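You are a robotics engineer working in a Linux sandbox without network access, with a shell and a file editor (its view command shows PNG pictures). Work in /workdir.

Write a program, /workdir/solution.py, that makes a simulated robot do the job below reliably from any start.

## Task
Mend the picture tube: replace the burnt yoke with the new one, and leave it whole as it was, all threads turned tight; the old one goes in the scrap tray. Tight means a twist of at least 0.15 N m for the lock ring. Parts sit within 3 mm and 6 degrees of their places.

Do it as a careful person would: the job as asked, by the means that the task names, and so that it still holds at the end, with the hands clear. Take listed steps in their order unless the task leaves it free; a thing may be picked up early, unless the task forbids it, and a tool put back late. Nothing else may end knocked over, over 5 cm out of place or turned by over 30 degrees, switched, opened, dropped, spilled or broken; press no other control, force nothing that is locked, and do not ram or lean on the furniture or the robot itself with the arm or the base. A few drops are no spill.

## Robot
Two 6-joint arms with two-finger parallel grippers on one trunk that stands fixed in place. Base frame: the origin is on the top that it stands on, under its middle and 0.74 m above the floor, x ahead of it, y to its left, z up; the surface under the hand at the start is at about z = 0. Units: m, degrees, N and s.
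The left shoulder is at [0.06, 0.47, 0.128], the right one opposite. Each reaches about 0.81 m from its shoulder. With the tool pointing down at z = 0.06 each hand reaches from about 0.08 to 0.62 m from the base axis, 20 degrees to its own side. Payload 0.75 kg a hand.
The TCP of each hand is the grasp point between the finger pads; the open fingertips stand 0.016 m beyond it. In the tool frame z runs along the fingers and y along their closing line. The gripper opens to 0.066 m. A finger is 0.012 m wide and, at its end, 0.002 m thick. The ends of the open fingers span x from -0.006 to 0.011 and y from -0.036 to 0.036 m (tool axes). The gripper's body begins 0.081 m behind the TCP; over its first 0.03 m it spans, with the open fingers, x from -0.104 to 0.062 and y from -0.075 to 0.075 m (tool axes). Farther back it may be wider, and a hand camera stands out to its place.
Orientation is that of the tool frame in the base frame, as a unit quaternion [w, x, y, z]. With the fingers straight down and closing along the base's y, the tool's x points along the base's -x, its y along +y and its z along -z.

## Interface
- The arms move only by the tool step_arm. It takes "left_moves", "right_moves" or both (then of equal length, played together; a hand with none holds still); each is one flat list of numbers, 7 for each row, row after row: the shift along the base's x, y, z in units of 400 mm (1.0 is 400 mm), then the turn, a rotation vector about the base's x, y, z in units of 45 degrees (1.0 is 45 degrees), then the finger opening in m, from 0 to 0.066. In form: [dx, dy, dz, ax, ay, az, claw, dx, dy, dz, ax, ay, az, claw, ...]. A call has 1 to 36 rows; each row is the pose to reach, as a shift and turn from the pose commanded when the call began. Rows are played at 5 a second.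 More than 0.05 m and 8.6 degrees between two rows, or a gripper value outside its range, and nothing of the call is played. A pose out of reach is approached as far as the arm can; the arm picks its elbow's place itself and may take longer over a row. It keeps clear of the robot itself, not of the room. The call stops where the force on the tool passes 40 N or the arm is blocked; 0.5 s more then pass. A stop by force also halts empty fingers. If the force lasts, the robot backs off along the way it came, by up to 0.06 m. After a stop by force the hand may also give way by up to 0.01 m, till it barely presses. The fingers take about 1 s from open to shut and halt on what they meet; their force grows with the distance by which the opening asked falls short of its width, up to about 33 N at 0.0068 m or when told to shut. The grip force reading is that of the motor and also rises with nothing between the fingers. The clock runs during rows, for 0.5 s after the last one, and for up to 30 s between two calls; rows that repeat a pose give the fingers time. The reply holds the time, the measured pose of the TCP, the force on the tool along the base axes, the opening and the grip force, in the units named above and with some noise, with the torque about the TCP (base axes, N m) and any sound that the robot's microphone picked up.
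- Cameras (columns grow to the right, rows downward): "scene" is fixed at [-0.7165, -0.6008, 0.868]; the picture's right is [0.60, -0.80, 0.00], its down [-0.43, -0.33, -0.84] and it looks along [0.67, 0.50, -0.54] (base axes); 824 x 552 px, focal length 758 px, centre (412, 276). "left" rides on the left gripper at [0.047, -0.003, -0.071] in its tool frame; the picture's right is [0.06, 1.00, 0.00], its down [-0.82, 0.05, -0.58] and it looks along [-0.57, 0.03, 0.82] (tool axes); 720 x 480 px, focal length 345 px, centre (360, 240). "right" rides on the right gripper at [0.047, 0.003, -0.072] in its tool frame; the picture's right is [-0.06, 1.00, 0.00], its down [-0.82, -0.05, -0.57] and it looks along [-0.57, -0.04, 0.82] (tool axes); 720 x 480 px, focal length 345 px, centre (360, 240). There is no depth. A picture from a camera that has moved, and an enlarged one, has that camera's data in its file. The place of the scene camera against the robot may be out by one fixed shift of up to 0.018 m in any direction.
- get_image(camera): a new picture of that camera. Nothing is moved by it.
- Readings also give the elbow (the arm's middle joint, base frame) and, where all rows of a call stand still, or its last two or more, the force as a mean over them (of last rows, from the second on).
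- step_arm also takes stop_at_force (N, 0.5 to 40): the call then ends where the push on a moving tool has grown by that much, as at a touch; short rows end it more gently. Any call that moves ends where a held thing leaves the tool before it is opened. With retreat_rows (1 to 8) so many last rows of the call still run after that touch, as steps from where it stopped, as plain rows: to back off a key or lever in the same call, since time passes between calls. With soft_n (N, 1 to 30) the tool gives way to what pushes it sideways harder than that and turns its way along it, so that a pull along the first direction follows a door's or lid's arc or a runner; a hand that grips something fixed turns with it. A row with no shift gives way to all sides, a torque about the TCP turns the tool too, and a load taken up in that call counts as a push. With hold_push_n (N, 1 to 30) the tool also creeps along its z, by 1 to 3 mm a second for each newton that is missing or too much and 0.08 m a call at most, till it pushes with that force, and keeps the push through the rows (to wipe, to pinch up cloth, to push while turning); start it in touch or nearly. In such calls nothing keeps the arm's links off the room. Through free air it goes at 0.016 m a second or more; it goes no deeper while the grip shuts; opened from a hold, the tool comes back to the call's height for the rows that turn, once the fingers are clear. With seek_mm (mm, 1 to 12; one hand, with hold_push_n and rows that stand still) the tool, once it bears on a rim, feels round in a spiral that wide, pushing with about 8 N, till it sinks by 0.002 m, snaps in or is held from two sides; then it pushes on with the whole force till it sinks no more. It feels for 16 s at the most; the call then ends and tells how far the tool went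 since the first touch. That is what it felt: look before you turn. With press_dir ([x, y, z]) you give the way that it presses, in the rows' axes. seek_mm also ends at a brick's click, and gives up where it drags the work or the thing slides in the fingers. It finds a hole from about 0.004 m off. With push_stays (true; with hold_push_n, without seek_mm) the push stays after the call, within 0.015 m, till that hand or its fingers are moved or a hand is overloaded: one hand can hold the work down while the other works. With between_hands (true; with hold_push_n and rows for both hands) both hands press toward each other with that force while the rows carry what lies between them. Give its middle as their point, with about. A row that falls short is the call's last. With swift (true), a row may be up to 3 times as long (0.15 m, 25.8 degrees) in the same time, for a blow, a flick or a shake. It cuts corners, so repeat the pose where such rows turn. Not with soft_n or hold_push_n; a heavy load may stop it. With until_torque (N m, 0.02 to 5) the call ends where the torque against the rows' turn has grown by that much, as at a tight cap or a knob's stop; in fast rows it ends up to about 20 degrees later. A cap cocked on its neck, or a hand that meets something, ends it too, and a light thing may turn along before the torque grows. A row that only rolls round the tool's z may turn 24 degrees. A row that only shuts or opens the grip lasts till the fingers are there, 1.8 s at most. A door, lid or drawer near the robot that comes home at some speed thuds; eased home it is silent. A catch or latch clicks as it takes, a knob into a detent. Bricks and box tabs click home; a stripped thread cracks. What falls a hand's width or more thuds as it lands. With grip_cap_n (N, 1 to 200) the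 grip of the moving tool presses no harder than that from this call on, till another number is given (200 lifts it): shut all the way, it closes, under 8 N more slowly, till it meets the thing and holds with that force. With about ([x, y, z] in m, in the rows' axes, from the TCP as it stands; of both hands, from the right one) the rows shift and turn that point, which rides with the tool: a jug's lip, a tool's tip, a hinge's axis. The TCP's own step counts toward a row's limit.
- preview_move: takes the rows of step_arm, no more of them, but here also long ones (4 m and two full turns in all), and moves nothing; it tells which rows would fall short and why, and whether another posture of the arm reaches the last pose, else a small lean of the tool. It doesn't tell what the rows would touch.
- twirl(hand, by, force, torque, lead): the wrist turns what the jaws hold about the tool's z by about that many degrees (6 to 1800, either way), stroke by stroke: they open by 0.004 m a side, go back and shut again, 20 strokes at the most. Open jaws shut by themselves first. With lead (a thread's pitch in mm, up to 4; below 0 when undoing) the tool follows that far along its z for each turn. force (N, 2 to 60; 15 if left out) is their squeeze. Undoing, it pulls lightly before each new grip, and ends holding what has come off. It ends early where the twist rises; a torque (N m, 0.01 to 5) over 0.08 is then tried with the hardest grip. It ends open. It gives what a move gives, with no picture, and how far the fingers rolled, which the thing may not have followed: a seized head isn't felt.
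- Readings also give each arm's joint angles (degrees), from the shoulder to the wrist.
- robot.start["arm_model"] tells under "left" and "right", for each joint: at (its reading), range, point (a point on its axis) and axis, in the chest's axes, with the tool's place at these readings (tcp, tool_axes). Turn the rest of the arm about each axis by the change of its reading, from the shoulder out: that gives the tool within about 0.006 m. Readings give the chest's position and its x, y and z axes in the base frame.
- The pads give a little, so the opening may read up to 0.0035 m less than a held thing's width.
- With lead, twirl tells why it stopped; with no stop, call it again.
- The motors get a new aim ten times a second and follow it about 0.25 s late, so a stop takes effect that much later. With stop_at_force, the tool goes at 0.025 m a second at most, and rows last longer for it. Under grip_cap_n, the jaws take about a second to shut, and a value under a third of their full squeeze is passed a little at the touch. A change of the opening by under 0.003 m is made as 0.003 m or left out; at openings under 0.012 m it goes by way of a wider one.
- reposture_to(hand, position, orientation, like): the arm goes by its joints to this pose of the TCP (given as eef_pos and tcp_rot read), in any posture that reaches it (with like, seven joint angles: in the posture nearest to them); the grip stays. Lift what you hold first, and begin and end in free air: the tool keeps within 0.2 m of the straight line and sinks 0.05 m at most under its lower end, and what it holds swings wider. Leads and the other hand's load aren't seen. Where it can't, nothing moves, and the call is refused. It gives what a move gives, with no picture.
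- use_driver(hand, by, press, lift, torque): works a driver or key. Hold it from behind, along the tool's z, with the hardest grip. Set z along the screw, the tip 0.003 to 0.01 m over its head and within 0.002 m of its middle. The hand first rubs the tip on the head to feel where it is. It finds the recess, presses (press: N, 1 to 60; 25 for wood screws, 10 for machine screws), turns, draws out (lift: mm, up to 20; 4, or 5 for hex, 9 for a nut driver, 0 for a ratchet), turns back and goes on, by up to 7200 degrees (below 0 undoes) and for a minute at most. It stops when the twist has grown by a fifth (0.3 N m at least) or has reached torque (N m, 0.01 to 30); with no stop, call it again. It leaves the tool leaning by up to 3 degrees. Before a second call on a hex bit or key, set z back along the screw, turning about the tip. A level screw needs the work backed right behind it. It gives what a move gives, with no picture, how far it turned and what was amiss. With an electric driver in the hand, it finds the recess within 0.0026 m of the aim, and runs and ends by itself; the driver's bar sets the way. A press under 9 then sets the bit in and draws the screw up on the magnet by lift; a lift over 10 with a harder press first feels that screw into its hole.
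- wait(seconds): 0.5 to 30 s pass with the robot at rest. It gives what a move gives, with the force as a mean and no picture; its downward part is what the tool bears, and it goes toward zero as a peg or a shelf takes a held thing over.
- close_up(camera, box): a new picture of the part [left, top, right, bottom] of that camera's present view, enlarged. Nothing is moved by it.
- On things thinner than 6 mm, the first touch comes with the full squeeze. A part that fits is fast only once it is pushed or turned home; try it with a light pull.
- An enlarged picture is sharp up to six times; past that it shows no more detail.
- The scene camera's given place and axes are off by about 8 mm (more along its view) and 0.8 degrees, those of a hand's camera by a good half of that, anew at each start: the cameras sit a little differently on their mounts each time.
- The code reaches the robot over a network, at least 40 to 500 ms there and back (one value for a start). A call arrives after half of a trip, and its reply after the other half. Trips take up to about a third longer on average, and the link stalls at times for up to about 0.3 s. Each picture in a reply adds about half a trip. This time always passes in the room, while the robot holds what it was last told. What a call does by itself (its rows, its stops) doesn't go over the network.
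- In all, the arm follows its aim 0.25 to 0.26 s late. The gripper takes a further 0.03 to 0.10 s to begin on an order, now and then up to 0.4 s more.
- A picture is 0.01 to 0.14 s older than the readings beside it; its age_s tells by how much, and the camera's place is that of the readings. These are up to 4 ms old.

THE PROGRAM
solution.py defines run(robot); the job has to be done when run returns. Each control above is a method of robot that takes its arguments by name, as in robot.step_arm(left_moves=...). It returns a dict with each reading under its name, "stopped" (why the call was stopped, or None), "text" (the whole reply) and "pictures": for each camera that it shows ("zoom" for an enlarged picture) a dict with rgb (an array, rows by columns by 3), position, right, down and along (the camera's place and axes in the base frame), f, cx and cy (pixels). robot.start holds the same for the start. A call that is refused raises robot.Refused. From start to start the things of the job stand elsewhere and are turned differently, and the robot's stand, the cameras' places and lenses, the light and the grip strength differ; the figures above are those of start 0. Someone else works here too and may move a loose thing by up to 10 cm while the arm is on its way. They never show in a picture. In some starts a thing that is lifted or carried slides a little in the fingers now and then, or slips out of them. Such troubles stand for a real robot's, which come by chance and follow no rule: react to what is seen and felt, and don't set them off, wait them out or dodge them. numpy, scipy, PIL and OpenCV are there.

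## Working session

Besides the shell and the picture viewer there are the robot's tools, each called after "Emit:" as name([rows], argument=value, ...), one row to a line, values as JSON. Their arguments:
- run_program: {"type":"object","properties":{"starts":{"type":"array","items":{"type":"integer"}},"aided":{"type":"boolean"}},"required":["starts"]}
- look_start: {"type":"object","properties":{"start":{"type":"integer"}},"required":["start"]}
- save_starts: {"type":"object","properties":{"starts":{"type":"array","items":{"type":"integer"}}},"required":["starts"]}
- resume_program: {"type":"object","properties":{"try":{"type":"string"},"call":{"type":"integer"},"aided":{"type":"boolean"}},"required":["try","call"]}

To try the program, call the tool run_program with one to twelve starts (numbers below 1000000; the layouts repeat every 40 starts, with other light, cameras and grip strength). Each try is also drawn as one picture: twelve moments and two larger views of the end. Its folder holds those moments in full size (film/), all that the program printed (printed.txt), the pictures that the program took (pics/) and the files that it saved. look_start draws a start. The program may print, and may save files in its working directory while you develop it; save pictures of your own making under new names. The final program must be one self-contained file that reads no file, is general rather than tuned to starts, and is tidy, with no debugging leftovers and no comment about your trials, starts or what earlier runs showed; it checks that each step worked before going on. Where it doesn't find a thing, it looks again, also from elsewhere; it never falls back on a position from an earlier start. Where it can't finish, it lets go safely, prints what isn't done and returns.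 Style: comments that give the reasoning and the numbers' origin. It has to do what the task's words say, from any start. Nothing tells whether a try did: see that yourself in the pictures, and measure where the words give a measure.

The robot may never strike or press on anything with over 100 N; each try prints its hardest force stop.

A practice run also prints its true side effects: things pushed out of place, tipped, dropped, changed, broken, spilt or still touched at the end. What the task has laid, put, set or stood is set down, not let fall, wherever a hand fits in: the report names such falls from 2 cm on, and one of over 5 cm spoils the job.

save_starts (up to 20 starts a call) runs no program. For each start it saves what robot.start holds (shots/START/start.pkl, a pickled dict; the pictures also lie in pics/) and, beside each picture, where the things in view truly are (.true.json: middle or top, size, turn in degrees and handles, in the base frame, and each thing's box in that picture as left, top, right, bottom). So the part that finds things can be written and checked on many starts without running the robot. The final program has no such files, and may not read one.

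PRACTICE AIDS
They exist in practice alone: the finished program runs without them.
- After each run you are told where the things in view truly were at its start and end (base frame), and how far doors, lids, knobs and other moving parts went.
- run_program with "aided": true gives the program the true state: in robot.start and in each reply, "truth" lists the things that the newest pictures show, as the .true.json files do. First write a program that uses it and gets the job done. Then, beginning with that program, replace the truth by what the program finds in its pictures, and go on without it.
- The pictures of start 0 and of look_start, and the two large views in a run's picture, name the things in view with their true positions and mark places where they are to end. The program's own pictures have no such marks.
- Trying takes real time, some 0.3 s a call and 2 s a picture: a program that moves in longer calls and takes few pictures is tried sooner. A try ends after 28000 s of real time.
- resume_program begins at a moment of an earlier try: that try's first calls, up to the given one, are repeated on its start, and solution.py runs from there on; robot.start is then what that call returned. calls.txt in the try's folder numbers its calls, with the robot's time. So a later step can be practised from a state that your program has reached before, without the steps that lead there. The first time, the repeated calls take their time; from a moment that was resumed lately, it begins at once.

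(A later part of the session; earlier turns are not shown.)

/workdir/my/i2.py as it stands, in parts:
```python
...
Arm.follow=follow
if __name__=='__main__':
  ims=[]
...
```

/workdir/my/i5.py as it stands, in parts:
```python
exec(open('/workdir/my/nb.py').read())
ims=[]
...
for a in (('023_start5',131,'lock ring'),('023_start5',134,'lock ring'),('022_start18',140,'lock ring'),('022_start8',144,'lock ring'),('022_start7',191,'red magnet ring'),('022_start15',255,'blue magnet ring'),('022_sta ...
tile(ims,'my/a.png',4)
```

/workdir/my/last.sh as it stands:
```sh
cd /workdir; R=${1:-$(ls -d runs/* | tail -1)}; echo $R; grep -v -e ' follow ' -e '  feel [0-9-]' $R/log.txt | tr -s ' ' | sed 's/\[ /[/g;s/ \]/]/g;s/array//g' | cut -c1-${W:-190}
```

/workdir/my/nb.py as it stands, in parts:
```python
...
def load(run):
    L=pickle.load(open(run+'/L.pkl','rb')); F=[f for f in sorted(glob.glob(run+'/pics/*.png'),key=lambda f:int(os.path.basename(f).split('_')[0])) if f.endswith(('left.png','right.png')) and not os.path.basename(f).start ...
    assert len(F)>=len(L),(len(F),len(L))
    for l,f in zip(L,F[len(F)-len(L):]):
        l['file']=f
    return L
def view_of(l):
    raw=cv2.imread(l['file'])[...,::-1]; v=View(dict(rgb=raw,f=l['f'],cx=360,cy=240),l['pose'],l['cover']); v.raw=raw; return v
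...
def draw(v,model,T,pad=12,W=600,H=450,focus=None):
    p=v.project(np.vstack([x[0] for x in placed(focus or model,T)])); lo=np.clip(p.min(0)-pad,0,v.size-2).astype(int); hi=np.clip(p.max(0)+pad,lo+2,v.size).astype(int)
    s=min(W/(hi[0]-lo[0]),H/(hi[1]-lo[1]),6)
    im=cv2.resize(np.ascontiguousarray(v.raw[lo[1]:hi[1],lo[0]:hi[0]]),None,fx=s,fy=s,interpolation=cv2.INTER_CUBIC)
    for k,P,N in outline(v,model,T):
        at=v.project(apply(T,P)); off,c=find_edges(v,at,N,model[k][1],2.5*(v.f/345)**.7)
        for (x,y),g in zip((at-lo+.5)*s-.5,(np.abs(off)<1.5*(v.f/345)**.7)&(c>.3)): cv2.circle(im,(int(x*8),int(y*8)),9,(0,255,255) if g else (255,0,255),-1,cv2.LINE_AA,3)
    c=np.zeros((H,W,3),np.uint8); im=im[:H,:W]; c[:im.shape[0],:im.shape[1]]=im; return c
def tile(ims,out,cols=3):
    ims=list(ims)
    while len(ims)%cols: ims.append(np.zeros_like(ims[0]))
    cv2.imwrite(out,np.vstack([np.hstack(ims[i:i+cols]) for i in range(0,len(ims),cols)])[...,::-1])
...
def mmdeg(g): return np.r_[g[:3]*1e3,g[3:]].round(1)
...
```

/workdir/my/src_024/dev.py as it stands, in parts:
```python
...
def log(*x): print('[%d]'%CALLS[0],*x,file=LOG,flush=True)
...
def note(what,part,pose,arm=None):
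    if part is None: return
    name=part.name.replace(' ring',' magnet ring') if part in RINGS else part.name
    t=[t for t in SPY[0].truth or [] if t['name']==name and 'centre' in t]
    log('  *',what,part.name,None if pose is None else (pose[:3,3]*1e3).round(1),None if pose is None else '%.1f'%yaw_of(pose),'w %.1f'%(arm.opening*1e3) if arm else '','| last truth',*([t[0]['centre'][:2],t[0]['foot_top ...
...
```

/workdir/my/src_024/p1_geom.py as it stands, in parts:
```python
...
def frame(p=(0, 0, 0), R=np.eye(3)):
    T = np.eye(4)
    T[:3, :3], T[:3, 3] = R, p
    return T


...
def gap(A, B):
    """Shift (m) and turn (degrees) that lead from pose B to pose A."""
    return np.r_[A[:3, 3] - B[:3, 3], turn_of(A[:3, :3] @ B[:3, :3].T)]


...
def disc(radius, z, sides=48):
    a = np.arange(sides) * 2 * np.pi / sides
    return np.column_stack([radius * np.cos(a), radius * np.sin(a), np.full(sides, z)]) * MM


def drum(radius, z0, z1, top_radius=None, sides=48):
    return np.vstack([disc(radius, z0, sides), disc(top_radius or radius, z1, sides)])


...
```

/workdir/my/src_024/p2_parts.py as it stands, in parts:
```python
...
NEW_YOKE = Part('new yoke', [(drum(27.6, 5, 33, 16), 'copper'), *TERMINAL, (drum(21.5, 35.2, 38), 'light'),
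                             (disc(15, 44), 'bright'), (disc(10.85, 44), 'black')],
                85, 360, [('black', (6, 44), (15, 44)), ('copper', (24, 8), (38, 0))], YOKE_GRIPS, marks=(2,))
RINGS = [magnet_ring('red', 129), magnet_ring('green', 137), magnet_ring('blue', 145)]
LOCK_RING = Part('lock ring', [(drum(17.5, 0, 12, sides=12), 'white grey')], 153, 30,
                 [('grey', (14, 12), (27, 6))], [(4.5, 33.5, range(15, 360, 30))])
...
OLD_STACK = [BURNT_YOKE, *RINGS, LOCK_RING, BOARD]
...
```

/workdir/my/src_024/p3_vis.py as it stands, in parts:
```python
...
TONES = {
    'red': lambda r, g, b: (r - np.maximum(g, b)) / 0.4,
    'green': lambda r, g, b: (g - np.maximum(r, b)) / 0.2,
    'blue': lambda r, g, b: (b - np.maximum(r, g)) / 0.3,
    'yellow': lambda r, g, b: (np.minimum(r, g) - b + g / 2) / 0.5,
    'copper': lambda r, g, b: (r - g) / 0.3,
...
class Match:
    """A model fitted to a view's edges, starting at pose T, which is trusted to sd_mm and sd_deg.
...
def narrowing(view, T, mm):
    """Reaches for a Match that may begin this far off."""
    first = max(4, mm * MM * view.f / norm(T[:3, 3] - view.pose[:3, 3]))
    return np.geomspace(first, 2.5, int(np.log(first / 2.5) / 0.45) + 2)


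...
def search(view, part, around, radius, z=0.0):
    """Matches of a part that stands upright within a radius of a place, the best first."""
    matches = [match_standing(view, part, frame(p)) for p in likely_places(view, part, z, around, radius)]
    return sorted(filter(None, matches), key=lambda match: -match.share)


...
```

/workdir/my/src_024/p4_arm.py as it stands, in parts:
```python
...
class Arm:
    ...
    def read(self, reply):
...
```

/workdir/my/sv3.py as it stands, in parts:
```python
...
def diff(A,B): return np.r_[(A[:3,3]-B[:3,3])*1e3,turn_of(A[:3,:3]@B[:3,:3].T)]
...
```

```bash
cd /workdir; awk -F'[][]' '$2>=491 && $2<=506' runs/024_start22/log.txt | tr -s ' ' | cut -c1-170; python3 - <<'E'
import pickle,numpy as np
np.set_printoptions(precision=1,suppress=True)
L=pickle.load(open('/workdir/runs/024_start22/L.pkl','rb'))
for l in L:
    if l['call'] in (491,) or (l['call']>520): print(l['call'],l['joints'],l['tool'][:3,3]*1e3)
E
```

```text
[491] load neck board 0.95 [ 0 67 30 46] [ 0 69 32 49] [-0.1 -0.1 0.1 -0.2 0. -0. ] 
[491] tube 0.99 [62 0 0 0 0 38 23 0 0 14 0 0 0 0 2 0 0 1 0 0 0 0 0 0 0] [ 0.1 -0.2 -0. 0.1 -0. -0. ]
[492] follow 2 [-1 -1 1 -1 -1 -1] miss [ 0.49 -2.28 3.02 0.19 -1.33 1.85] lag [-1.09 -1.78 1.28 0.8 -2.85 -3.46] F [ 1.6 -11.9 3.5]
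[493] follow 3 [ 1 -1 1 1 -1 1] miss [-0.14 -1.01 2.3 -0.29 -0.5 -0.26] lag [-0.09 -3.04 2. 1.21 -3.5 -0.69] F [ 2.5 -11.7 3.6]
[494] follow 2 [-1 -1 1 -1 -1 -1] miss [ 0.26 -0.49 2.32 0.08 -0.48 1.02] lag [-0.82 -3.5 2. 0.8 -3.5 -2.44] F [ 1.5 -7.8 2.3]
[495] follow 3 [ 1 -1 1 1 -1 1] miss [-0.25 -0.37 2.45 -0.07 -0.45 -0.43] lag [-0.17 -3.5 2. 1.05 -3.5 -0.83] F [ 1.8 -5.3 -0.3]
[496] follow 3 [-1 -1 1 0 -1 -1] miss [ 0.19 -0.44 2.71 -0.11 -0.51 0.69] lag [-0.67 -3.5 2. 0.98 -3.5 -1.88] F [ 0.9 -10.4 4. ]
[497] follow 4 [ 1 -1 1 -1 -1 1] miss [-0.03 -0.33 2.69 0.04 -0.7 0.04] lag [-0.3 -3.5 2. 0.8 -3.5 -1.07] F [ 2.2 -9.9 3.1]
[498] follow 4 [ 0 -1 1 0 -1 0] miss [-0.04 -0.28 2.56 0.04 -0.62 0.03] lag [-0.34 -3.5 2. 0.84 -3.5 -1.03] F [ 1.7 -9.5 3.3]
[498] settle 5 [ -0.5 4.8 -10.9 1.6 0.3 0.1]
[498] * over neck neck board [136.7 -6.4 199.8] 89.8 w 26.9 | last truth [0.131, -0.005] 0.199 90.0 2
[499] follow 3 [0 0 1 0 1 0] miss [-0. 0.1 2.32 -0.05 -2.29 -0.32] lag [-0.38 -3.78 2. 0.88 -1.5 -1. ] F [-0.1 -4.5 0.1]
[499] feel 21.9->30.6 [ 0.6 -2.6 0.1 -0. -0.3] F [-0.1 -4.5 0.1]
[500] follow 2 [ 0 1 -1 0 -1 -1] miss [-0.03 -1.81 3.53 0.04 -0.64 0.16] lag [-0.38 -0.38 0.8 0.84 -3.5 -1.5 ] F [-2.1 11.8 -5.7]
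[500] feel 30.6->29.4 [-1.3 9.1 1.1 0.2 0.2] F [-2.1 11.8 -5.7]
[501] follow 4 [ 0 -1 1 0 -1 1] miss [ 0.01 -1.06 3.28 0.01 -0.93 -0.26] lag [-0.41 -3.5 2. 0.88 -3.5 -1.05] F [ 2.8 -12.6 4.5]
[501] feel 29.4->33.3 [-1.1 6.1 1.3 0.2 -0.3] F [ 2.8 -12.6 4.5]
[501] feel ends 33.3 [-1.1 6.1 1.3 0.2 -0.3] F [ 2.8 -12.6 4.5]
[501] !!! the neck board does not go onto the neck
[501] * mishap neck board None None w 26.9 | last truth [0.131, -0.007] 0.211 90.0 1
[503] follow 4 [ 0 1 -1 0 1 0] miss [ 0.01 -5.01 9.93 0.1 -5.62 0.47] lag [-0.41 -0.38 0.8 0.89 -1.5 -1.32] F [-2.5 10.3 -6.3]
[504] !!! the left arm did not get through
[504] * mishap neck board None None w 26.9 | last truth [0.132, -0.011] 0.248 90.0 0
[506] follow 2 [ 0 -1 1 0 -1 0] miss [-0.01 0.78 -1.86 -0.09 3.17 -0.11] lag [-0.04 -3.5 2. 0.1 -3.5 -0.01] F [ 1.1 -4.5 0.8]
491 [ 81.8  27.7  51.   -1.1 103.1  80.5] [135.   -4.2 225. ]
521 [ 75.9  -3.7 129.2  -1.5  51.7  43.7] [139.4 183.1  57.7]
523 [ 75.8  -4.6 124.3  -1.7  60.1  43.3] [140.9 181.5  83.8]
527 [ 76.5   2.1 129.1  -2.3  48.6  45.1] [138.9 180.1  27.9]
532 [ 76.4  -4.1 123.3  -2.   61.   44.7] [139.3 178.2  85.5]
534 [ 81.7  25.6  53.4  -1.7 101.5  80.2] [137.   -0.  229.8]
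557 [82.  24.8 57.  -2.2 98.1 80.5] [136.6  -1.2 217.7]
```

```bash
cd /workdir; f(){ W=200 bash my/last.sh runs/024_start$1 | sed 's/tube \(0\.[0-9]*\) \[[^]]*\]/tube \1/;s/[(),]//g;s/ last truth//;s/\[\([0-9]*\)\]/\1/'; }; f 36 | awk '$1>=445 && $1<=520'
```

```text
448 settle 0 [0.3 0.4 0.3 -0.2 0. 0.1]
449 * gripped lock ring [135.4 -2. 154.7] -151.3 w 33.9 | [0.13 0.0] 0.155 -149.0 0
452 stroke [-0.5 0.1 153.9 0.3 -0.7 -179.5] F [0.6 -4.6 -4.8] M [-0.09 0.13 0.05]
457 settle 0 [0. -0.2 0.5 0.1 0. 0.1]
458 * gripped lock ring [135.4 -2. 154.7] -90.2 w 33.9 | [0.13 0.0] 0.154 -88.0 0
461 >> step_arm stopped in row 10 left hand: the torque grew by the amount asked; the commanded pose is now the measured one | 
461 stroke [1.4 0.5 154.2 0.2 -0.2 -58.5] F [-0.1 0.3 2.9] M [-0.09 0.08 -0.09]
470 settle 5 [0.2 0.9 -10. 0.3 0.2 0.1]
471 width 0.0207 33.5
471 !!! the fingers missed the lock ring
471 * mishap lock ring None None w 20.7 | [0.13 0.0] 0.153 45.0 0
476 !!! the left arm did not get through
476 * mishap lock ring None None w 65.9 | [0.13 0.0] 0.153 45.0 0
481 === track lock ring
483 tube 0.79 [0. 0. -0.4 0.1 0.1 -0.3]
483 top lock ring '1.00' [58] [-0.2 0.7 1.7 -0.  0.  14.5]
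483 * tracked lock ring None None w 65.9 | [0.13 0.0] 0.153 45.0 0
483 === off lock ring left
483 grip lock ring cost 0.00 rank 0 heading -76
485 tube 0.83 [0. -0.1 0.3 -0. 0.1 0.]
485 top lock ring '0.91' [51] [-0.1 0.2 0.3 0.  0.  0.7]
489 settle 1 [-0.2 1. 0.4 0.2 0.1 -0.1]
490 * gripped lock ring [135.5 -2.2 154.5] 89.8 w 32.8 | [0.13 0.0] 0.153 44.0 0
493 stroke [-0.4 -0.4 156.4 -0.1 -0.4 -59.5] F [0.2 -3.5 -0.7] M [0.1 -0.08 -0.01]
494 pull 3 [0. 0. -0. -0. -0.2 0.3] F [-0.7 -0.3 -6.] w 32.8
501 settle 2 [0.2 0.8 0.1 0.1 -0. -0.1]
502 * gripped lock ring [135.5 -2.2 154.5] 29.8 w 32.8 | [0.13 0.0] 0.154 -16.0 0
505 stroke [-0.6 -0.2 156.4 0.1 -0.3 -119.7] F [0.7 -2.2 -5.4] M [-0.22 -0.09 -0.09]
506 pull 3 [0. 0. -0. -0. 0. -0.] F [0. 1. -11.3] w 32.8
513 settle 2 [0.1 -0.1 -0.5 0.2 0.1 -0.1]
514 * gripped lock ring [135.5 -2.2 154.5] -30.6 w 32.8 | [0.13 0.0] 0.155 -76.0 0
517 stroke [-0.3 -0.2 156.1 -0.7 -0. 179.4] F [1.1 -5.1 -0.2] M [0.21 -0.14 -0.01]
518 pull 3 [0. 0.1 0. 0. -0. 0.5] F [0. 0.4 -7.5] w 32.8
```

```bash
cd /workdir; awk -F'[][]' '$2>=458 && $2<=478' runs/024_start36/log.txt | tr -s ' ' | cut -c1-170; awk -F'[][]' '$2>=845 && $2<=857' runs/024_start36/log.txt | tr -s ' ' | cut -c1-170;  python3 - <<'E'
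import pickle,numpy as np
np.set_printoptions(precision=1,suppress=True)
L=pickle.load(open('/workdir/runs/024_start36/L.pkl','rb'))
for l in L:
    if 400<l['call']<490 or l['call']>835: print(l['call'],l['joints'],l['tool'][:3,3]*1e3)
E
```

```text
[458] * gripped lock ring [135.4 -2. 154.7] -90.2 w 33.9 | last truth [0.13, 0.0] 0.154 -88.0 0
[459] follow 2 [ 0 0 1 0 -1 0] miss [ 0. 0.03 0.43 -0. -0.46 0. ] lag [-0.22 -0.42 0.09 -0.02 -0.19 0.04] F [-1.4 -3.5 12.8]
[461] >> step_arm stopped in row 10 (left hand): the torque grew by the amount asked; the commanded pose is now the measured one | 
[461] stroke [ 1.4 0.5 154.2 0.2 -0.2 -58.5] F [-0.1 0.3 2.9] M [-0.09 0.08 -0.09]
[464] follow 2 [-1 -1 1 1 -1 -1] miss [-0.54 0.15 1.55 1.37 -1.44 -1.19] lag [-0.19 -2.59 0.09 0.11 -0.19 -0.26] F [ 1. -9.9 2.3]
[465] follow 3 [-1 1 1 1 -1 -1] miss [-0.44 -0.3 1.1 0.62 -1.1 -0.85] lag [-0.49 -0.14 0.94 0.86 -0.99 -0.91] F [0.1 2.1 1.2]
[466] follow 2 [-1 -1 1 1 -1 -1] miss [-0.29 0.03 0.28 0.46 -0.11 -0.24] lag [-0.73 -2.5 1.54 1.21 -1.59 -1.38] F [ 1.2 -6.9 -0.4]
[467] follow 2 [-1 0 1 1 -1 -1] miss [-0.19 0.04 0.31 0.38 -0.23 -0.3 ] lag [-0.89 -2.48 1.7 1.46 -1.65 -1.51] F [ 1.8 -9.4 1.8]
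[468] follow 2 [-1 0 1 1 -1 -1] miss [ 0.12 0.12 0.2 -0.28 -0.2 0.02] lag [-0.99 -2.44 1.86 1.66 -1.78 -1.68] F [ 1.2 -7.1 1.8]
[469] follow 2 [ 1 1 1 -1 -1 0] miss [-0.78 0.09 -0.31 1.43 0.08 0.06] lag [ 0.11 -0.3 1.97 -0. -1.89 -1.66] F [ 0.7 -1. 2.2]
[470] follow 2 [-1 1 -1 1 1 0] miss [-0.13 0.01 1.89 0.21 -1.62 -0.05] lag [-0.93 -0.25 -0.61 1.51 0.01 -1.59] F [-0.8 8.6 -3.6]
[470] settle 5 [ 0.2 0.9 -10. 0.3 0.2 0.1]
[471] width 0.0207 33.5
[471] !!! the fingers missed the lock ring
[471] * mishap lock ring None None w 20.7 | last truth [0.13, 0.0] 0.153 45.0 0
[475] follow 11 [ 0 1 -1 0 1 0] miss [-0.02 -4.05 8.67 0.24 -4.53 0.39] lag [-0.79 -0.25 0.43 1.3 -0.88 -1.68] F [-1.1 9.4 -4.8]
[476] !!! the left arm did not get through
[476] * mishap lock ring None None w 65.9 | last truth [0.13, 0.0] 0.153 45.0 0
[845] follow 3 [ 0 -1 1 0 -1 1] miss [-0.06 -0.7 2.54 0.04 -0.81 0.17] lag [-0.18 -3.5 2. 0.36 -3.5 -1.18] F [ 2.2 -12.3 3.8]
[846] follow 3 [ 0 -1 1 0 -1 1] miss [-0.01 -0.47 2.31 0.13 -0.56 -0.11] lag [-0.24 -3.5 2. 0.41 -3.5 -1.09] F [ 1.5 -12.9 3.1]
[847] follow 3 [ 0 -1 1 1 -1 -1] miss [ 0.03 -0.44 2.52 -0.24 -0.85 0.67] lag [-0.25 -3.5 2. 0.99 -3.5 -2.24] F [ 1.6 -11.4 3.2]
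[847] settle 5 [ 0. 4.4 -9.3 1.2 -0.1 0.7]
[847] * over neck neck board [135.5 -6.9 198. ] 88.6 w 26.9 | last truth [0.13, -0.005] 0.198 89.0 1
[848] follow 2 [ 0 -1 1 -1 1 1] miss [ 0.02 -0.11 2.05 -0.06 -2.44 -0.07] lag [-0.22 -3.5 2. 0.39 -1.5 -1.15] F [-0.3 -2.2 -2.4]
[848] feel 20.3->26.0 [ 0.5 -3.1 -0.5 -0.1 -0.1] F [-0.3 -2.2 -2.4]
[849] follow 2 [ 0 1 1 0 -1 -1] miss [ 0.04 -1.42 2.22 0.05 -1.27 0.42] lag [-0.2 -0.56 2. 0.33 -3.5 -1.87] F [-0.9 10.1 -3.7]
[849] feel 26.0->21.4 [-1. 3.4 -0.5 -0. 0.4] F [-0.9 10.1 -3.7]
[850] follow 2 [ 0 -1 1 0 -1 1] miss [ 0.02 -1. 3.06 0.18 -1.13 -0.04] lag [-0.16 -3.5 2. 0.38 -3.5 -1.19] F [ 1.7 -12.9 2.8]
[850] feel 21.4->24.8 [-1.5 5.3 0.9 0.3 -0.1] F [ 1.7 -12.9 2.8]
[851] follow 3 [ 0 -1 1 1 -1 0] miss [ 0.01 -0.72 3.19 -0.15 -0.89 0.01] lag [-0.14 -3.5 2. 0.86 -3.5 -1.23] F [ 2.6 -8.7 2.9]
[851] feel 24.8->31.2 [-0.3 5.9 1.6 0.1 0. ] F [ 2.6 -8.7 2.9]
[852] follow 3 [ 0 -1 1 -1 1 0] miss [ 0.02 -0.25 2.64 0.01 -2.53 -0.02] lag [-0.13 -3.5 2. 0.36 -1.5 -1.22] F [ 1.5 -7.3 1.2]
[852] feel 31.2->38.5 [ 0.1 -2.3 -0.1 -0. -0.1] F [ 1.5 -7.3 1.2]
[852] feel ends 38.5 [ 0.1 -2.3 -0.1 -0. -0.1] F [ 1.5 -7.3 1.2]
[852] !!! the neck board does not go onto the neck
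[852] * mishap neck board None None w 26.9 | last truth [0.13, 0.002] 0.217 90.0 0
[854] follow 5 [ 0 1 -1 0 1 -1] miss [-0.03 -6.42 13.36 0.41 -7.36 0.76] lag [-0.12 -0.56 0.8 0.37 -1.5 -1.87] F [-0.9 4.1 -1.4]
[855] !!! the left arm did not get through
[855] * mishap neck board None None w 26.9 | last truth [0.131, -0.001] 0.262 89.0 1
[857] follow 2 [ 0 -1 1 0 -1 1] miss [ 0.02 0.69 -1.75 -0.1 3.27 0.78] lag [-0.01 -3.5 2. 0.02 -3.5 -1.15] F [ 1.3 -12.5 6.1]
402 [ 61.3   3.3 116.2  -1.1  58.9 -17.5] [236.  171.6  76.6]
404 [82.3 25.  56.9 -0.7 97.1 66.2] [135.   -3.4 216.1]
426 [82.3 24.6 57.2 -0.9 96.8 66.6] [135.1  -2.6 218.2]
483 [81.8 24.3 57.9 -0.1 96.4 -2.4] [136.4  -1.5 216.6]
485 [82.  24.3 58.  -0.5 96.3  5.7] [135.9  -1.7 216.5]
838 [ 77.6  -5.1 122.1  -0.8  61.3  47. ] [137.  174.4  96.2]
840 [ 81.8  28.3  50.3  -0.4 102.5  79.7] [138.6  -6.3 222.7]
860 [ 76.7  -5.3 123.8  -0.7  58.   44.6] [141.3 174.3  89.3]
872 [ 77.4  -3.1 128.   -1.   51.4  46. ] [137.8 179.   59.3]
874 [ 77.1  -4.3 123.6   0.   59.   45.7] [136.7 176.5  84.7]
876 [ 77.1   1.5 128.5  -0.6  47.8  45.9] [138.6 176.3  33.5]
881 [ 77.3  -4.1 122.9  -1.   59.7  46.2] [138.9 175.2  87.2]
883 [81.7 25.5 53.9 -0.3 99.6 80.1] [138.1  -2.6 227.6]
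902 [82.2 24.3 56.9 -0.6 97.1 80.4] [135.4  -2.  222. ]
```

```bash
cd /workdir; python3 - <<'E'
import re,numpy as np,glob
np.set_printoptions(precision=2,suppress=True,linewidth=200)
for s in (2,9,13,14,17,22):
    L=open(f'runs/024_start{s}/log.txt').read().split('\n')
    i=[k for k,l in enumerate(L) if 'torque grew' in l][0]
    def lags(ls):
        out=[]
        for l in ls:
            m=re.search(r'follow (\d+) \[(.*?)\] miss \[(.*?)\] lag \[(.*?)\]',l)
            if m and int(m.group(1))>6: out.append([np.array(m.group(k).split(),float) for k in (2,3,4)])
        o=np.array(out); need=o[:,1]+o[:,2]
        return np.array([[np.median(need[o[:,0,j]==w,j]) if (o[:,0,j]==w).any() else np.nan for j in range(6)] for w in (1,-1)])
    j=[k for k,l in enumerate(L) if '=== on burnt' in l or k==len(L)-1 if k>i][0]
    a,b=lags(L[i-130:i]),lags(L[i:j]); print(s,'before',a[0],a[1],'change',(b-a)[0],(b-a)[1]); print('    ',[re.sub(' +',' ',l)[:110] for l in L[i+1:i+3]])
E
```

```text
2 before [-0.12  0.1   0.17  0.13  0.23  0.01] [ 0.22   nan -1.46  0.07 -0.24  0.28] change [ 0.14  0.83 -0.12  0.   -0.31  1.31] [-0.61   nan  1.28  0.36 -0.15  1.21]
     ['[471] stroke [ -0.5 -0.7 153.7 -0. -0.2 -17.8] F [ 0.7 -1.2 -0.2] M [ 0.43 0.2 -0.22]', '[474] follow 2 [ 1 1 -1 -1 -1 1] miss [ 0.24 0.3 0.38 -1.07 -0.37 1.49] lag [ 0.34 -0.03 -0.57 -0.08 -0.42 0.4']
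9 before [0.01 0.19 0.   0.14  nan 0.29] [-0.19 -1.91 -1.3    nan -0.11  0.19] change [-0.26  0.71  0.66  0.63   nan  0.79] [ 1.06  0.16  1.16   nan -1.28  2.63]
     ['[422] stroke [ 0.6 0.7 154.2 0.2 0.1 3.4] F [-0.1 0.5 -0.2] M [ 0.25 0.16 -0.2 ]', '[425] follow 2 [ 0 1 -1 -1 1 -1] miss [ 0.07 0.14 0.62 -0.31 -0.26 1.48] lag [ 0.01 0.02 -1.09 -0.06 0.28 -0.2']
13 before [ 0.07  0.29 -0.27  0.26   nan  0.4 ] [-0.03   nan -1.07  0.04  0.03 -0.28] change [-0.25  0.81  0.67 -0.06   nan -0.08] [-0.41   nan  1.24  0.39 -0.85  0.71]
     ['[544] stroke [ -0.3 0.5 153.7 -0.3 -0.2 -11.9] F [-0.3 0.5 -0.5] M [ 0.03 0.02 -0.16]', '[547] follow 2 [ 1 -1 0 -1 -1 1] miss [ 0.15 0.57 -0.04 -0.52 0.02 1.02] lag [ 0.17 -2. 0.13 -0.09 -0.12 0.17]']
14 before [0.24 0.05 0.31 0.19 0.23 0.09] [-0.11 -1.51 -1.05 -0.1  -0.36 -0.38] change [-0.43  1.35 -0.03  0.33 -0.3   0.86] [-0.05 -0.08  0.79  0.72 -1.    0.63]
     ['[466] stroke [ 0.1 0.6 154. 0.9 -0.2 -10.4] F [-0.3 0. 0.4] M [ 0.17 0.1 -0.07]', '[469] follow 2 [ 0 1 -1 -1 1 -1] miss [ 0.02 0.16 0.82 -0.24 -0.62 0.87] lag [ 0.08 -0.04 -0.89 -0.03 0.25 -0.']
17 before [ 0.16 -0.18  0.04 -0.04   nan  0.39] [-0.11   nan -0.39 -0.06 -0.39 -0.35] change [-0.49  0.99  1.14  0.13   nan  0.8 ] [ 0.05   nan  0.18   nan -1.21  2.29]
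     ['[443] stroke [ 1.6 -0.1 153.6 0.3 -0.2 -15.1] F [1.4 1.2 0.5] M [ 0.29 0.06 -0.08]', '[446] follow 2 [ 1 1 -1 -1 0 -1] miss [ 0.25 0.23 0.2 -0.82 -0.05 1.53] lag [ 0.09 -0.17 -0.38 -0.12 -0.37 -0.']
22 before [-0.1  -0.1  -0.02  0.01  0.42 -0.05] [-0.17   nan -0.99 -0.07 -0.3  -0.26] change [-0.01 -0.65  0.03  0.55 -2.19 -0.83] [-0.29   nan  4.27  0.79 -1.31 -0.14]
     ['[461] stroke [ 0.2 0.6 154.1 -0.3 0.2 -36.9] F [0.3 1.5 6.2] M [-0.19 -0.01 -0.25]', '[464] follow 2 [-1 1 0 1 -1 -1] miss [-0.38 0.48 -0.02 1.06 -0.54 -1.4 ] lag [-0.18 -0.11 0.52 0.09 0.03 -0.22']
```

```bash
cd /workdir; f(){ W=200 bash my/last.sh runs/024_start$1 | sed 's/tube \(0\.[0-9]*\) \[[^]]*\]/tube \1/;s/[(),]//g;s/ last truth//;s/\[\([0-9]*\)\]/\1/'; }; f 36 | awk '$1>=520 && $1<=700' | grep -v settle | cut -c1-120;  awk -F'[][]' '$2>=540 && $2<=544' runs/024_start36/log.txt | tr -s ' ' | cut -c1-170;
```

```text
524 * gripped lock ring [135.5 -2.2 154.5] -91.0 w 32.8 | [0.13 0.0] 0.157 -136.0 0
527 stroke [-0.2 -0.7 155.8 0.2 0.5 119.1] F [-1.6 0.5 3.9] M [0.16 0.01 -0.02]
528 pull 3 [-0. 0.1 0.5 0. 0.2 0.4] F [-0.8 7.6 -2.6] w 32.8
533 * gripped lock ring [135.5 -2.2 154.5] -151.4 w 32.8 | [0.13 0.0] 0.157 164.0 0
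536 stroke [-0.4 -0.9 158.4 -0.1 0.1 58.7] F [1.2 -7.9 1.6] M [0.15 -0.02 0.03]
537 pull 3 [0. 0.6 1.1 0.1 0.1 0.5] F [-0.8 0.2 -3.] w 32.8
547 * gripped lock ring [135.5 -2.2 154.5] 148.3 w 32.8 | [0.13 0.0] 0.157 104.0 0
550 stroke [-0.8 -0.4 155. -0. 0. -1.9] F [-0.2 2. 1.8] M [0.16 -0.02 0.]
551 pull 3 [-0. 0.2 0. 0.1 0.1 0.4] F [-1.1 4.8 -2.3] w 32.8
557 * gripped lock ring [135.5 -2.2 154.5] 87.6 w 32.8 | [0.13 0.0] 0.157 44.0 0
560 stroke [-0.3 0.4 155.6 0.1 0.4 -62.1] F [-0.1 4.2 -0.8] M [0.12 0.06 0.01]
561 pull 3 [0.2 -0.2 1.1 -0.1 -0.1 0.4] F [-1.8 6.8 -1.5] w 32.8
566 * gripped lock ring [135.5 -2.2 154.5] 27.4 w 32.8 | [0.13 0.0] 0.158 -16.0 0
569 stroke [0. -0. 157.7 0. -0.6 -122.2] F [0.4 -3.5 -1.] M [-0.03 0.03 -0.03]
570 pull 3 [-0.2 0. 0.7 0. -0. 0.4] F [1.1 -2.6 -0.9] w 32.8
570 !!! the lock ring does not come off
570 * mishap lock ring None None w 32.8 | [0.131 0.001] 0.161 -76.0 0
574 feel ends 1.7 [0.5 0.3 0.1 0.1 -0.] F [-1.6 -3.8 13.6]
578 === track lock ring
580 tube 0.82 [-0.3 -0.2 -0.2 0. 0.1 -0.]
580 top lock ring '1.00' [60] [-0.2 -0.  3.6 -0.  0.  12.5]
580 * tracked lock ring None None w 65.9 | [0.13 0.0] 0.157 -77.0 0
580 === off lock ring left
580 grip lock ring cost 0.00 rank 0 heading -76
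582 tube 0.79 [0.2 0.3 0.3 0. 0.1 0.1]
582 top lock ring '0.98' [59] [-0.1 -0.  3.6 -0.  0.  15.6]
587 * gripped lock ring [135.4 -2.1 154.6] 104.8 w 33.9 | [0.13 0.0] 0.157 -77.0 0
590 stroke [0.4 -0.5 158.2 -0.2 -0.2 -45.] F [0.9 -5.6 0.1] M [0.15 0.03 -0.04]
591 pull 3 [-0.1 0.6 0.9 0.1 0.1 0.5] F [-1. 1.2 -3.9] w 33.1
596 * gripped lock ring [135.4 -2.1 154.6] 44.7 w 32.8 | [0.13 0.0] 0.157 -148.0 0
599 stroke [-0.7 -0.4 155.1 0.1 0.2 -105.3] F [-0.5 5.3 -0.9] M [0.04 0.02 0.02]
600 pull 3 [0.1 0.2 0.5 0.1 -0.1 0.4] F [0.1 7.6 -3.1] w 32.8
605 * gripped lock ring [135.4 -2.1 154.6] -15.8 w 32.8 | [0.13 0.0] 0.157 150.0 0
608 stroke [0.3 -0.2 157.4 0.2 -0.9 -165.9] F [-0.5 -6.2 1.4] M [0.17 0.03 -0.01]
609 pull 3 [0.2 -0.4 0.4 -0.1 -0.1 0.4] F [-0.5 -1.4 -2.3] w 32.8
615 * gripped lock ring [135.4 -2.1 154.6] -76.4 w 32.8 | [0.13 0.0] 0.157 91.0 0
618 stroke [-0.4 -0.5 155. 0.1 -0.2 133.5] F [0.7 2. 6.9] M [0. 0.07 0.05]
619 pull 3 [0. 0.2 0.9 0. -0. 0.5] F [-1.1 9.4 -2.5] w 32.8
624 * gripped lock ring [135.4 -2.1 154.6] -136.8 w 32.8 | [0.13 0.0] 0.158 30.0 0
627 stroke [0.2 -0.3 158.4 -0.3 0.6 73.3] F [1.6 -6.7 1.4] M [0.09 0.04 -0.01]
628 pull 3 [-0. 0.2 0.7 0.1 0.1 0.6] F [-0.1 1.2 -3.4] w 32.8
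633 * gripped lock ring [135.4 -2.1 154.6] 163.1 w 32.8 | [0.13 0.0] 0.157 -31.0 0
636 stroke [-0.6 -0.5 155. 0.1 0. 13.1] F [0. 1.7 4.2] M [0.07 0.01 -0.04]
637 pull 3 [-0. 0.2 0.1 0.1 0. 0.4] F [0. 6.4 -2.6] w 32.8
642 * gripped lock ring [135.4 -2.1 154.6] 102.6 w 32.8 | [0.13 0.0] 0.158 -91.0 0
645 stroke [-0.1 -0.1 158.3 -0.5 -0.4 -47.4] F [0.4 -3.6 -1.2] M [-0.04 0.01 0.]
646 pull 3 [0.2 -0.1 0.7 0. -0. 0.7] F [-0.6 -3.4 -1.7] w 32.8
651 * gripped lock ring [135.4 -2.1 154.6] 42.4 w 32.8 | [0.13 0.0] 0.157 -153.0 0
654 stroke [-0.6 -0.3 155. -0. -0.1 -107.1] F [1.4 4. 1.8] M [0.12 0.05 -0.02]
655 pull 3 [0. 0. 0. 0. -0. 0.1] F [-0.6 5.7 -0.8] w 32.8
655 !!! the lock ring does not come off
655 * mishap lock ring None None w 32.8 | [0.13 0.0] 0.157 147.0 0
657 feel ends 1.9 [0. -0.1 0.2 -0. -0.] F [1.1 -3.5 14.3]
661 === track lock ring
663 tube 0.81 [-0.4 -0.1 -0.2 -0. 0.1 -0.]
663 top lock ring '1.00' [60] [-0.2 -0.4 3.6 0.  0.  -2.8]
663 * tracked lock ring None None w 65.9 | [0.13 0.0] 0.157 147.0 0
663 === off lock ring left
663 grip lock ring cost 0.00 rank 0 heading -76
665 tube 0.81 [0.3 -0.1 -0. -0. 0.1 -0.]
665 top lock ring '0.98' [59] [-0.2 -0.3 3.7 0.  -0.  -2.9]
670 * gripped lock ring [135.4 -2.3 154.4] 86.2 w 33.9 | [0.13 0.0] 0.158 145.0 0
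673 stroke [-0.7 -0.1 158.5 -0.5 -0.1 -63.8] F [0.1 -1.4 -1.9] M [-0.07 -0.07 0.]
674 pull 3 [0.7 0.3 1.1 0.1 -0.1 0.7] F [1.2 -2. -1.9] w 33.9
679 * gripped lock ring [135.4 -2.3 154.4] 26.0 w 33.9 | [0.13 0.0] 0.157 85.0 0
681 >> step_arm stopped in row 7 left hand: the held thing left the tool; the commanded pose is now the measured one | 
681 !!! the lock ring slipped out of the fingers
681 * mishap lock ring None None w 0.0 | [0.13 0.0] 0.157 2.0 0
686 === track lock ring
688 tube 0.79 [-0. -0.1 0.3 0. 0. -0.1]
688 top lock ring '1.00' [60] [-0.1 -0.1 4.2 0.  0.  -0.1]
688 * tracked lock ring None None w 65.5 | [0.13 0.0] 0.157 120.0 0
688 === off lock ring left
688 grip lock ring cost 0.00 rank 0 heading -76
690 tube 0.79 [-0.3 -0.1 -0.3 -0. 0.1 -0.1]
690 top lock ring '0.98' [59] [-0.  -0.1 4.  0.  -0.  0.1]
694 * gripped lock ring [135. -2.5 154.4] 89.0 w 33.9 | [0.13 0.0] 0.158 120.0 0
697 stroke [-0.5 -0.1 158. -0.4 0.2 -60.6] F [1.9 -6.3 1.5] M [0.12 -0.03 0.01]
698 pull 3 [-0. -0. 0.3 -0.2 0. 0.4] F [0.5 -1.4 -2.3] w 33.9
[541] follow 2 [-1 1 1 1 -1 -1] miss [ 0.16 0.19 -0.52 -0.25 0.36 -0.1 ] lag [-0.24 -0.2 0.32 0.31 -0.43 -0.12] F [-1.3 -1.5 1.7]
[542] follow 2 [ 1 1 -1 -1 1 -1] miss [-0.07 -0.36 -0.05 0.21 -0.09 0.12] lag [ 0.16 -0.09 -0.22 -0.21 -0.11 -0.18] F [-0.5 7.4 -3.4]
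[543] follow 2 [-1 -1 0 1 -1 1] miss [-0.01 -0.3 0.25 -0.13 -0.13 0.1 ] lag [-0.15 -2.65 -0.28 0.18 -0.23 0.15] F [ 0.3 -1.7 -1.9]
[544] follow 2 [ 0 -1 1 -1 -1 1] miss [ 0.05 -0.01 0.34 -0.11 -0.09 0.01] lag [-0.16 -2.81 0.03 -0.1 -0.3 0.2 ] F [ 0.9 -10.1 1.4]
```

```bash
cd /workdir; for s in 2 13 14 17 22; do python3 - $s <<'E'
import numpy as np,sys
L=[l.split() for l in open(f'runs/024_start{sys.argv[1]}/calls.txt') if l[0].isdigit()]
t=np.array([float(l[1]) for l in L]); d=np.diff(np.r_[0,t])
print([ (L[i][0],round(d[i])) for i in range(len(L)) if d[i]>12])
E
done; awk -F'[][]' '$2>=403 && $2<=411' runs/024_start9/log.txt | tr -s ' ' | cut -c1-100; python3 -c "
import glob,os,time
F=sorted(glob.glob('/workdir/runs/024_start9/pics/*.png'),key=lambda f:int(os.path.basename(f).split('_')[0]))
print([(os.path.basename(f).split('_')[0],time.strftime('%H:%M',time.gmtime(os.path.getmtime(f)))) for f in F[::6]])"
```

```text
[('18', 17), ('42', 18), ('54', 29), ('63', 13), ('449', 32), ('450', 32), ('528', 15), ('529', 37)]
[('18', 17), ('42', 27), ('451', 31), ('452', 31), ('527', 31), ('528', 32)]
[('18', 20), ('41', 29), ('50', 12), ('386', 30), ('387', 32), ('456', 33)]
[('18', 17), ('42', 16), ('51', 14), ('434', 31), ('435', 31), ('503', 16), ('505', 32)]
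[('18', 20), ('42', 26), ('51', 37), ('392', 32), ('393', 32), ('466', 31)]
[404] stroke [ 0.1 -0.2 153.6 0.1 -0.4 121.7] F [ 0.1 1.5 10.3] M [-0.05 -0.35 0.04]
[409] follow 2 [ 1 -1 -1 -1 1 -1] miss [ 0. -0.31 0.37 -0.1 -0.35 0.17] lag [ 0.1 -1.77 -1.35 -0. 0.
[409] settle 0 [ 0.1 -0.7 0.1 0.2 -0.2 -0.2]
[410] * gripped lock ring [ 172.5 -103.9 155. ] 31.2 w 33.8 | last truth [0.17, -0.1] 0.155 32.0 0
[411] follow 2 [ 0 1 1 0 -1 0] miss [-0.03 0.19 0.22 0.01 -0.25 -0.03] lag [ 0.14 0.02 -0.14 -0. -0.
[('000', '00:00'), ('017', '00:00'), ('035', '00:00'), ('055', '00:00'), ('082', '00:00'), ('165', '00:00'), ('220', '00:00'), ('268', '00:00'), ('294', '00:00'), ('344', '00:00'), ('374', '00:00'), ('406', '00:00'), ('489', '00:00'), ('534', '00:00')]
```

```bash
cd /workdir; cat > my/j1.py <<'E'
exec(open('/workdir/my/nb.py').read())
ims=[]
for run,calls in (('3',(399,431,472,474)),('14',None),('2',None),('22',None)):
    L=load('runs/024_start'+run); ls=[l for l in L if l['load']=='lock ring' and (calls is None or l['call'] in calls)]
    if calls is None: ls=ls[:2] if run!='14' else ls[:4]
    for l in ls:
        v=view_of(l); T=l['tool']@l['held']
        im=draw(v,LOCK_RING.model,T,pad=45,W=330,H=270); cv2.putText(im,'%s/%d'%(run,l['call']),(5,18),0,.6,(255,255,0),2); ims.append(im)
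tile(ims,'my/a.png',4)
E
python3 my/j1.py
```

```text
(no output)
```

View /workdir/my/a.png

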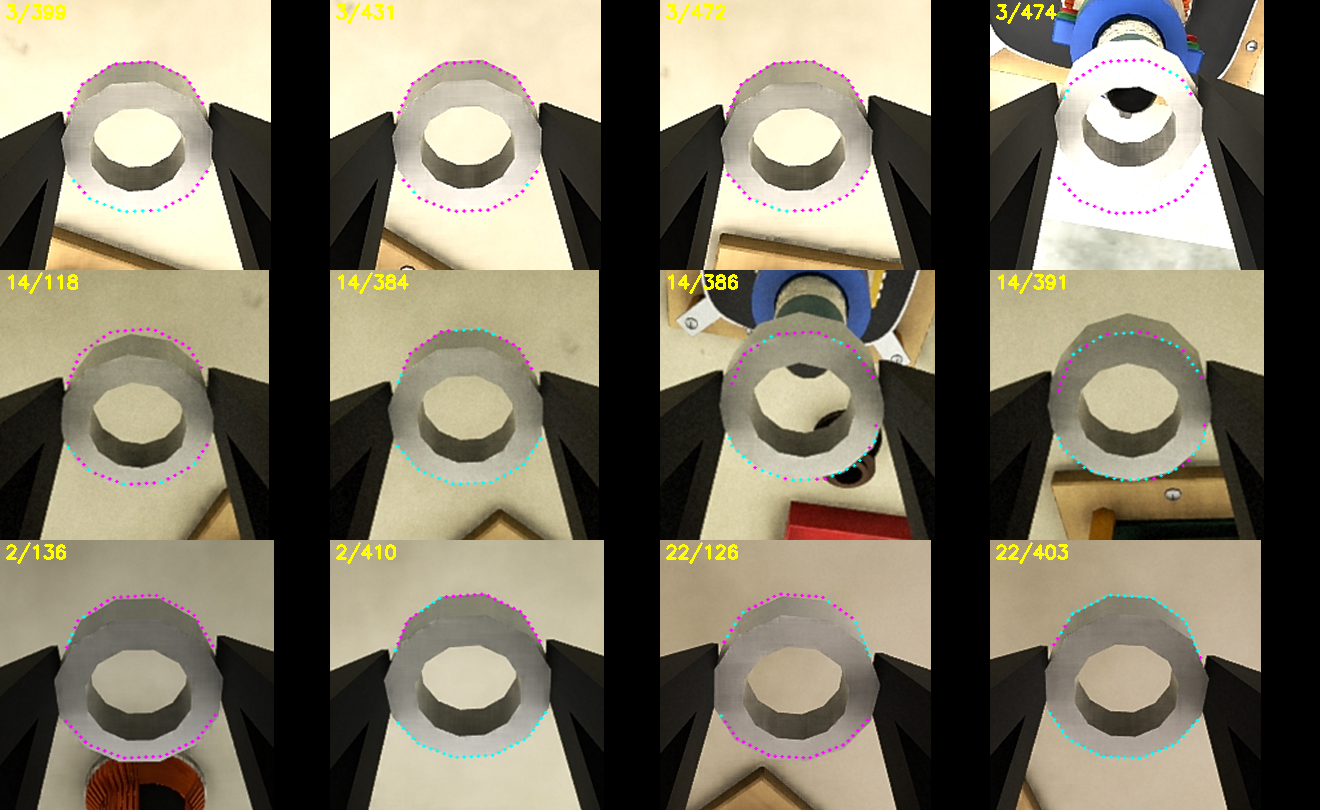

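```bash
cd /workdir; grep SLID runs/024_*/log.txt | tr -s ' ' | sed 's/runs.024_start//;s/.log.txt//' | cut -c1-150; cat > my/j2.py <<'E'
exec(open('/workdir/my/nb.py').read())
TONES['dim']=lambda r,g,b:-(r+g+b)/3/0.1
items=[]
for run in ('3','14','2','22','9','13','17','36'):
    L=load('runs/024_start'+run); ls=[l for l in L if l['load']=='lock ring'][:3]
    for l in ls: items.append((run,l,view_of(l)))
for r in (10.6,10.9,11.2,11.5):
    model=[(drum(17.5,0,12,sides=12),'bright dim grey'),(disc(r,12,12),'bright dim grey')]
    S=[]
    for run,l,v in items:
        T=l['tool']@l['held']; m=Match(v,model,T,1,1,narrowing(v,T,2)); S.append(np.r_[m.hits/m.tried,mmdeg(gap(m.pose,T))[2]])
    S=np.array(S); print(r,np.median(S,0),S.min(0),S.std(0))
E
python3 my/j2.py
```

```text
14:[118] load lock ring 0.72 [36] [50] [-2.7 5.8 -5.6 -9.4 -4.3 -0.4] SLID
14:[384] load lock ring 0.74 [40] [54] [-2.8 3.6 -5.5 -7.8 -4.9 0.9] SLID
22:[246] load burnt yoke 0.85 [49 0 29 45 56 41] [49 0 29 61 60 60] [ 1. -1.2 -0.2 -0.9 -0.6 0.6] SLID
27:[379] load lock ring 0.78 [38] [49] [-3.9 4.3 -5.6 -9. -7. -1.5] SLID
3:[130] load lock ring 0.82 [40] [49] [-3. 5.7 -5.2 -8.3 -4.8 -0.2] SLID
3:[399] load lock ring 0.58 [29] [50] [ -2.5 3.8 -4.2 -12.6 -2.7 0.2] SLID
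3:[431] load lock ring 0.63 [32] [51] [-3.1 3.9 -6.3 -8.5 -7.8 -0.7] SLID
3:[472] load lock ring 0.56 [24] [43] [-0.2 1.4 8.3 2. 0.4 -1.1] SLID
3:[474] load lock ring 0.47 [21] [45] [ 2.8 0.5 -4. -0.6 2.2 0.9] SLID
3:[496] load lock ring 0.56 [25] [45] [-0.5 -2.5 9.2 4.7 0. 0.1] SLID
3:[651] load lock ring 0.37 [16] [43] [ 0. -2. -0.6 1.1 -0.3 1.9] SLID
3:[660] load lock ring 0.35 [15] [43] [ 0.4 -2. -0.5 1.1 0. 1. ] SLID
9:[120] load lock ring 0.76 [39] [51] [-3. 5.6 -4.6 -8.9 -4. -1.3] SLID
9:[371] load lock ring 0.76 [39] [51] [-2.8 5.2 -5.7 -8.8 -3.4 -0.3] SLID
9:[373] load lock ring 0.79 [37] [47] [ 1.5 -6.8 5.2 8. 1.3 0.5] SLID
10.6 [1.  nan 0.1] [ 0.62   nan -0.2 ] [0.13  nan 0.39]
10.9 [1.  nan 0.1] [ 0.62   nan -0.2 ] [0.13  nan 0.39]
11.2 [1.  nan 0.1] [ 0.62   nan -0.2 ] [0.13  nan 0.39]
11.5 [1.  nan 0.1] [ 0.62   nan -0.2 ] [0.13  nan 0.39]/workdir/my/j2.py:11: RuntimeWarning: invalid value encountered in divide
  T=l['tool']@l['held']; m=Match(v,model,T,1,1,narrowing(v,T,2)); S.append(np.r_[m.hits/m.tried,mmdeg(gap(m.pose,T))[2]])
```

```bash
cd /workdir; sed -i "s/(disc(r,12,12),'bright dim grey')/(disc(r,12,12),'bright dim')/" my/j2.py; python3 my/j2.py; python3 - <<'E'
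import re,glob
for f in sorted(glob.glob('/workdir/runs/02[0-4]_*/log.txt')+glob.glob('/workdir/runs/01[5-9]_*/log.txt')):
    for l in open(f):
        m=re.search(r'over neck (.*?) \[(.*?)\].*truth \[(.*?)\] (\S+) (\S+) (\S+)',l)
        if m and (float(m.group(6))>2.5): print(f.split('/')[3],re.sub(' +',' ',l.strip())[:130])
E
```

```text
10.6 [1.   0.43 0.15] [ 0.53  0.22 -0.3 ] [0.15 0.15 0.44]
10.9 [1.   0.98 0.3 ] [ 0.56  0.23 -0.3 ] [0.14 0.22 0.45]
11.2 [1.   0.96 0.1 ] [ 0.6  0.2 -0.3] [0.13 0.23 0.42]
11.5 [ 0.98  0.91 -0.1 ] [ 0.6   0.22 -0.5 ] [0.13 0.22 0.29]
021_start24 [327] * over neck red ring [169.3 -98.9 187.7] -89.6 w 35.9 | last truth [0.17, -0.099] 0.188 -91.0 180
021_start24 [444] * over neck blue ring [168.6 -99.3 189.2] -89.4 w 35.9 | last truth [0.169, -0.1] 0.19 -90.0 180
021_start24 [479] * over neck lock ring [168.6 -99.1 188.4] -89.6 w 32.8 | last truth [0.17, -0.099] 0.187 -113.0 3
023_start5 [143] * over neck lock ring [ 173.7 -102.9 187.9] -90.8 w 33.5 | last truth [0.17, -0.1] 0.188 -83.0 180
024_start13 [388] * over neck green ring [ 175.4 -110.1 186.3] -91.9 w 35.9 | last truth [0.169, -0.099] 0.186 -90.0 179
```

```bash
cd /workdir; python3 - <<'E'
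import re,glob,numpy as np
n=0
for f in sorted(glob.glob('/workdir/runs/02[1-4]_*/log.txt')):
    for l in open(f):
        m=re.search(r'load (.*?) (\d\.\d\d) \[.*?\] \[.*?\] \[(.*?)\]',l)
        if m and m.group(1)!='lock ring':
            g=np.array(m.group(3).split(),float); n+=1
            if np.abs(g[:3]).max()>1.9 or np.abs(g[3:]).max()>1.5: print(f.split('/')[3],re.sub(' +',' ',l.strip())[:130])
print(n)
E
grep -h -B3 'slipped out' runs/024_*/log.txt | grep -e 'left the tool' -e slipped | cut -c1-110 | tr -s ' '
```

```text
021_start1 [264] load new yoke 0.73 [40 26 33 32 51] [44 40 63 44 60] [-2.3 0.6 0.1 -0.1 -0.5 -5.5] SLID
021_start13 [190] load green ring 0.90 [25 17 52] [33 20 52] [-0.1 -0. -2.4 0.1 0.3 0.2]
021_start14 [197] load green ring 0.88 [24 16 44] [32 19 44] [-0.6 0.1 -2.1 0. 0.3 0.6]
021_start22 [206] load red ring 0.98 [32 19 47] [32 19 49] [ 0.1 -0.1 -0.1 1.7 -0.3 0.9] SLID
021_start24 [266] load burnt yoke 0.97 [38 37 52 0] [41 37 53 0] [-0.6 -0.8 -1.6 -0.7 0.7 6.7] SLID
021_start24 [437] load blue ring 0.91 [26 17 40] [31 17 43] [ 0.1 0.1 -2.5 -0.5 0.1 0.1]
022_start5 [210] load new yoke 0.69 [34 0 37 31 35 41] [44 0 38 57 60 60] [-0.2 0.6 -4.6 1. 0.6 -0.7] SLID
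024_start12 [172] load green ring 0.99 [30 16 40] [30 17 40] [ 0.2 0.4 -3.6 -0.6 0.1 0.1]
024_start7 [161] load blue ring 1.00 [33 21 51] [33 21 51] [ 0.2 -0.2 -2. -0.3 -0.2 0.2]
273
[224] >> step_arm heard: thud | stopped in row 16 (right hand): the held thing left the tool; the commanded
[224] !!! the burnt yoke slipped out of the fingers
[270] >> step_arm stopped in row 7 (right hand): the held thing left the tool; the commanded pose is now th
[270] !!! the new yoke slipped out of the fingers
[358] >> step_arm heard: thud | stopped in row 11 (right hand): the held thing left the tool; the commanded
[358] !!! the green ring slipped out of the fingers
[430] >> step_arm heard: thud | stopped in row 19 (right hand): the held thing left the tool; the commanded
[430] !!! the blue ring slipped out of the fingers
[152] >> step_arm heard: thud | stopped in row 24 (left hand): the held thing left the tool; the commanded 
[152] !!! the blue ring slipped out of the fingers
[257] >> step_arm stopped in row 12 (left hand): the held thing left the tool; the commanded pose is now th
[257] !!! the new yoke slipped out of the fingers
[170] >> step_arm stopped in row 6 (right hand): the held thing left the tool; the commanded pose is now th
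[170] !!! the green ring slipped out of the fingers
[212] >> step_arm stopped in row 6 (right hand): the held thing left the tool; the commanded pose is now th
[212] !!! the burnt yoke slipped out of the fingers
[325] >> step_arm stopped in row 6 (left hand): the held thing left the tool; the commanded pose is now the
[325] !!! the green ring slipped out of the fingers
[681] >> step_arm stopped in row 7 (left hand): the held thing left the tool; the commanded pose is now the
[681] !!! the lock ring slipped out of the fingers
[266] >> step_arm stopped in row 6 (right hand): the held thing left the tool; the commanded pose is now th
[266] !!! the new yoke slipped out of the fingers
[281] >> step_arm stopped in row 6 (right hand): the held thing left the tool; the commanded pose is now th
[281] !!! the new yoke slipped out of the fingers
```

```bash
cd /workdir; cat > my/j3.py <<'E'
exec(open('/workdir/my/nb.py').read())
def tname(n): return n.replace(' ring',' magnet ring') if n.split()[0] in('red','green','blue') else n
PARTS={p.name:p for p in OLD_STACK+[NEW_YOKE]}
def cases():
    for d in sorted(glob.glob('runs/022_*')):
        if not os.path.exists(d+'/L.pkl'): continue
        L=load(d); cur=None
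        for l in L:
            if l['tag'].startswith(('far','near')):
                name=l['tag'].split(' ',1)[1]; t=[t for t in l['truth'] or [] if t['name']==tname(name) and 'centre' in t]
                yield d[9:],l,PARTS[name],t[0] if t else None
if __name__=='__main__':
    ims=[]
    for d,l,part,t in cases():
        if t and l['tag'].startswith('near') and 4<t['tilt'] and (t['tilt']<176 or part not in RINGS):
            v=view_of(l); c=np.array(t['centre']); T=frame(c)
            im=draw(v,[],T,pad=15,W=260,H=220,focus=[(drum(36,-30,30),None)]); cv2.putText(im,'%s/%d t%d z%d'%(d[5:],l['call'],t['tilt'],c[2]*1e3),(5,18),0,.55,(0,0,255),2); ims.append(im)
    print(len(ims)); tile(ims[:30],'my/a.png',6)
E
python3 my/j3.py
```

```text
31
```

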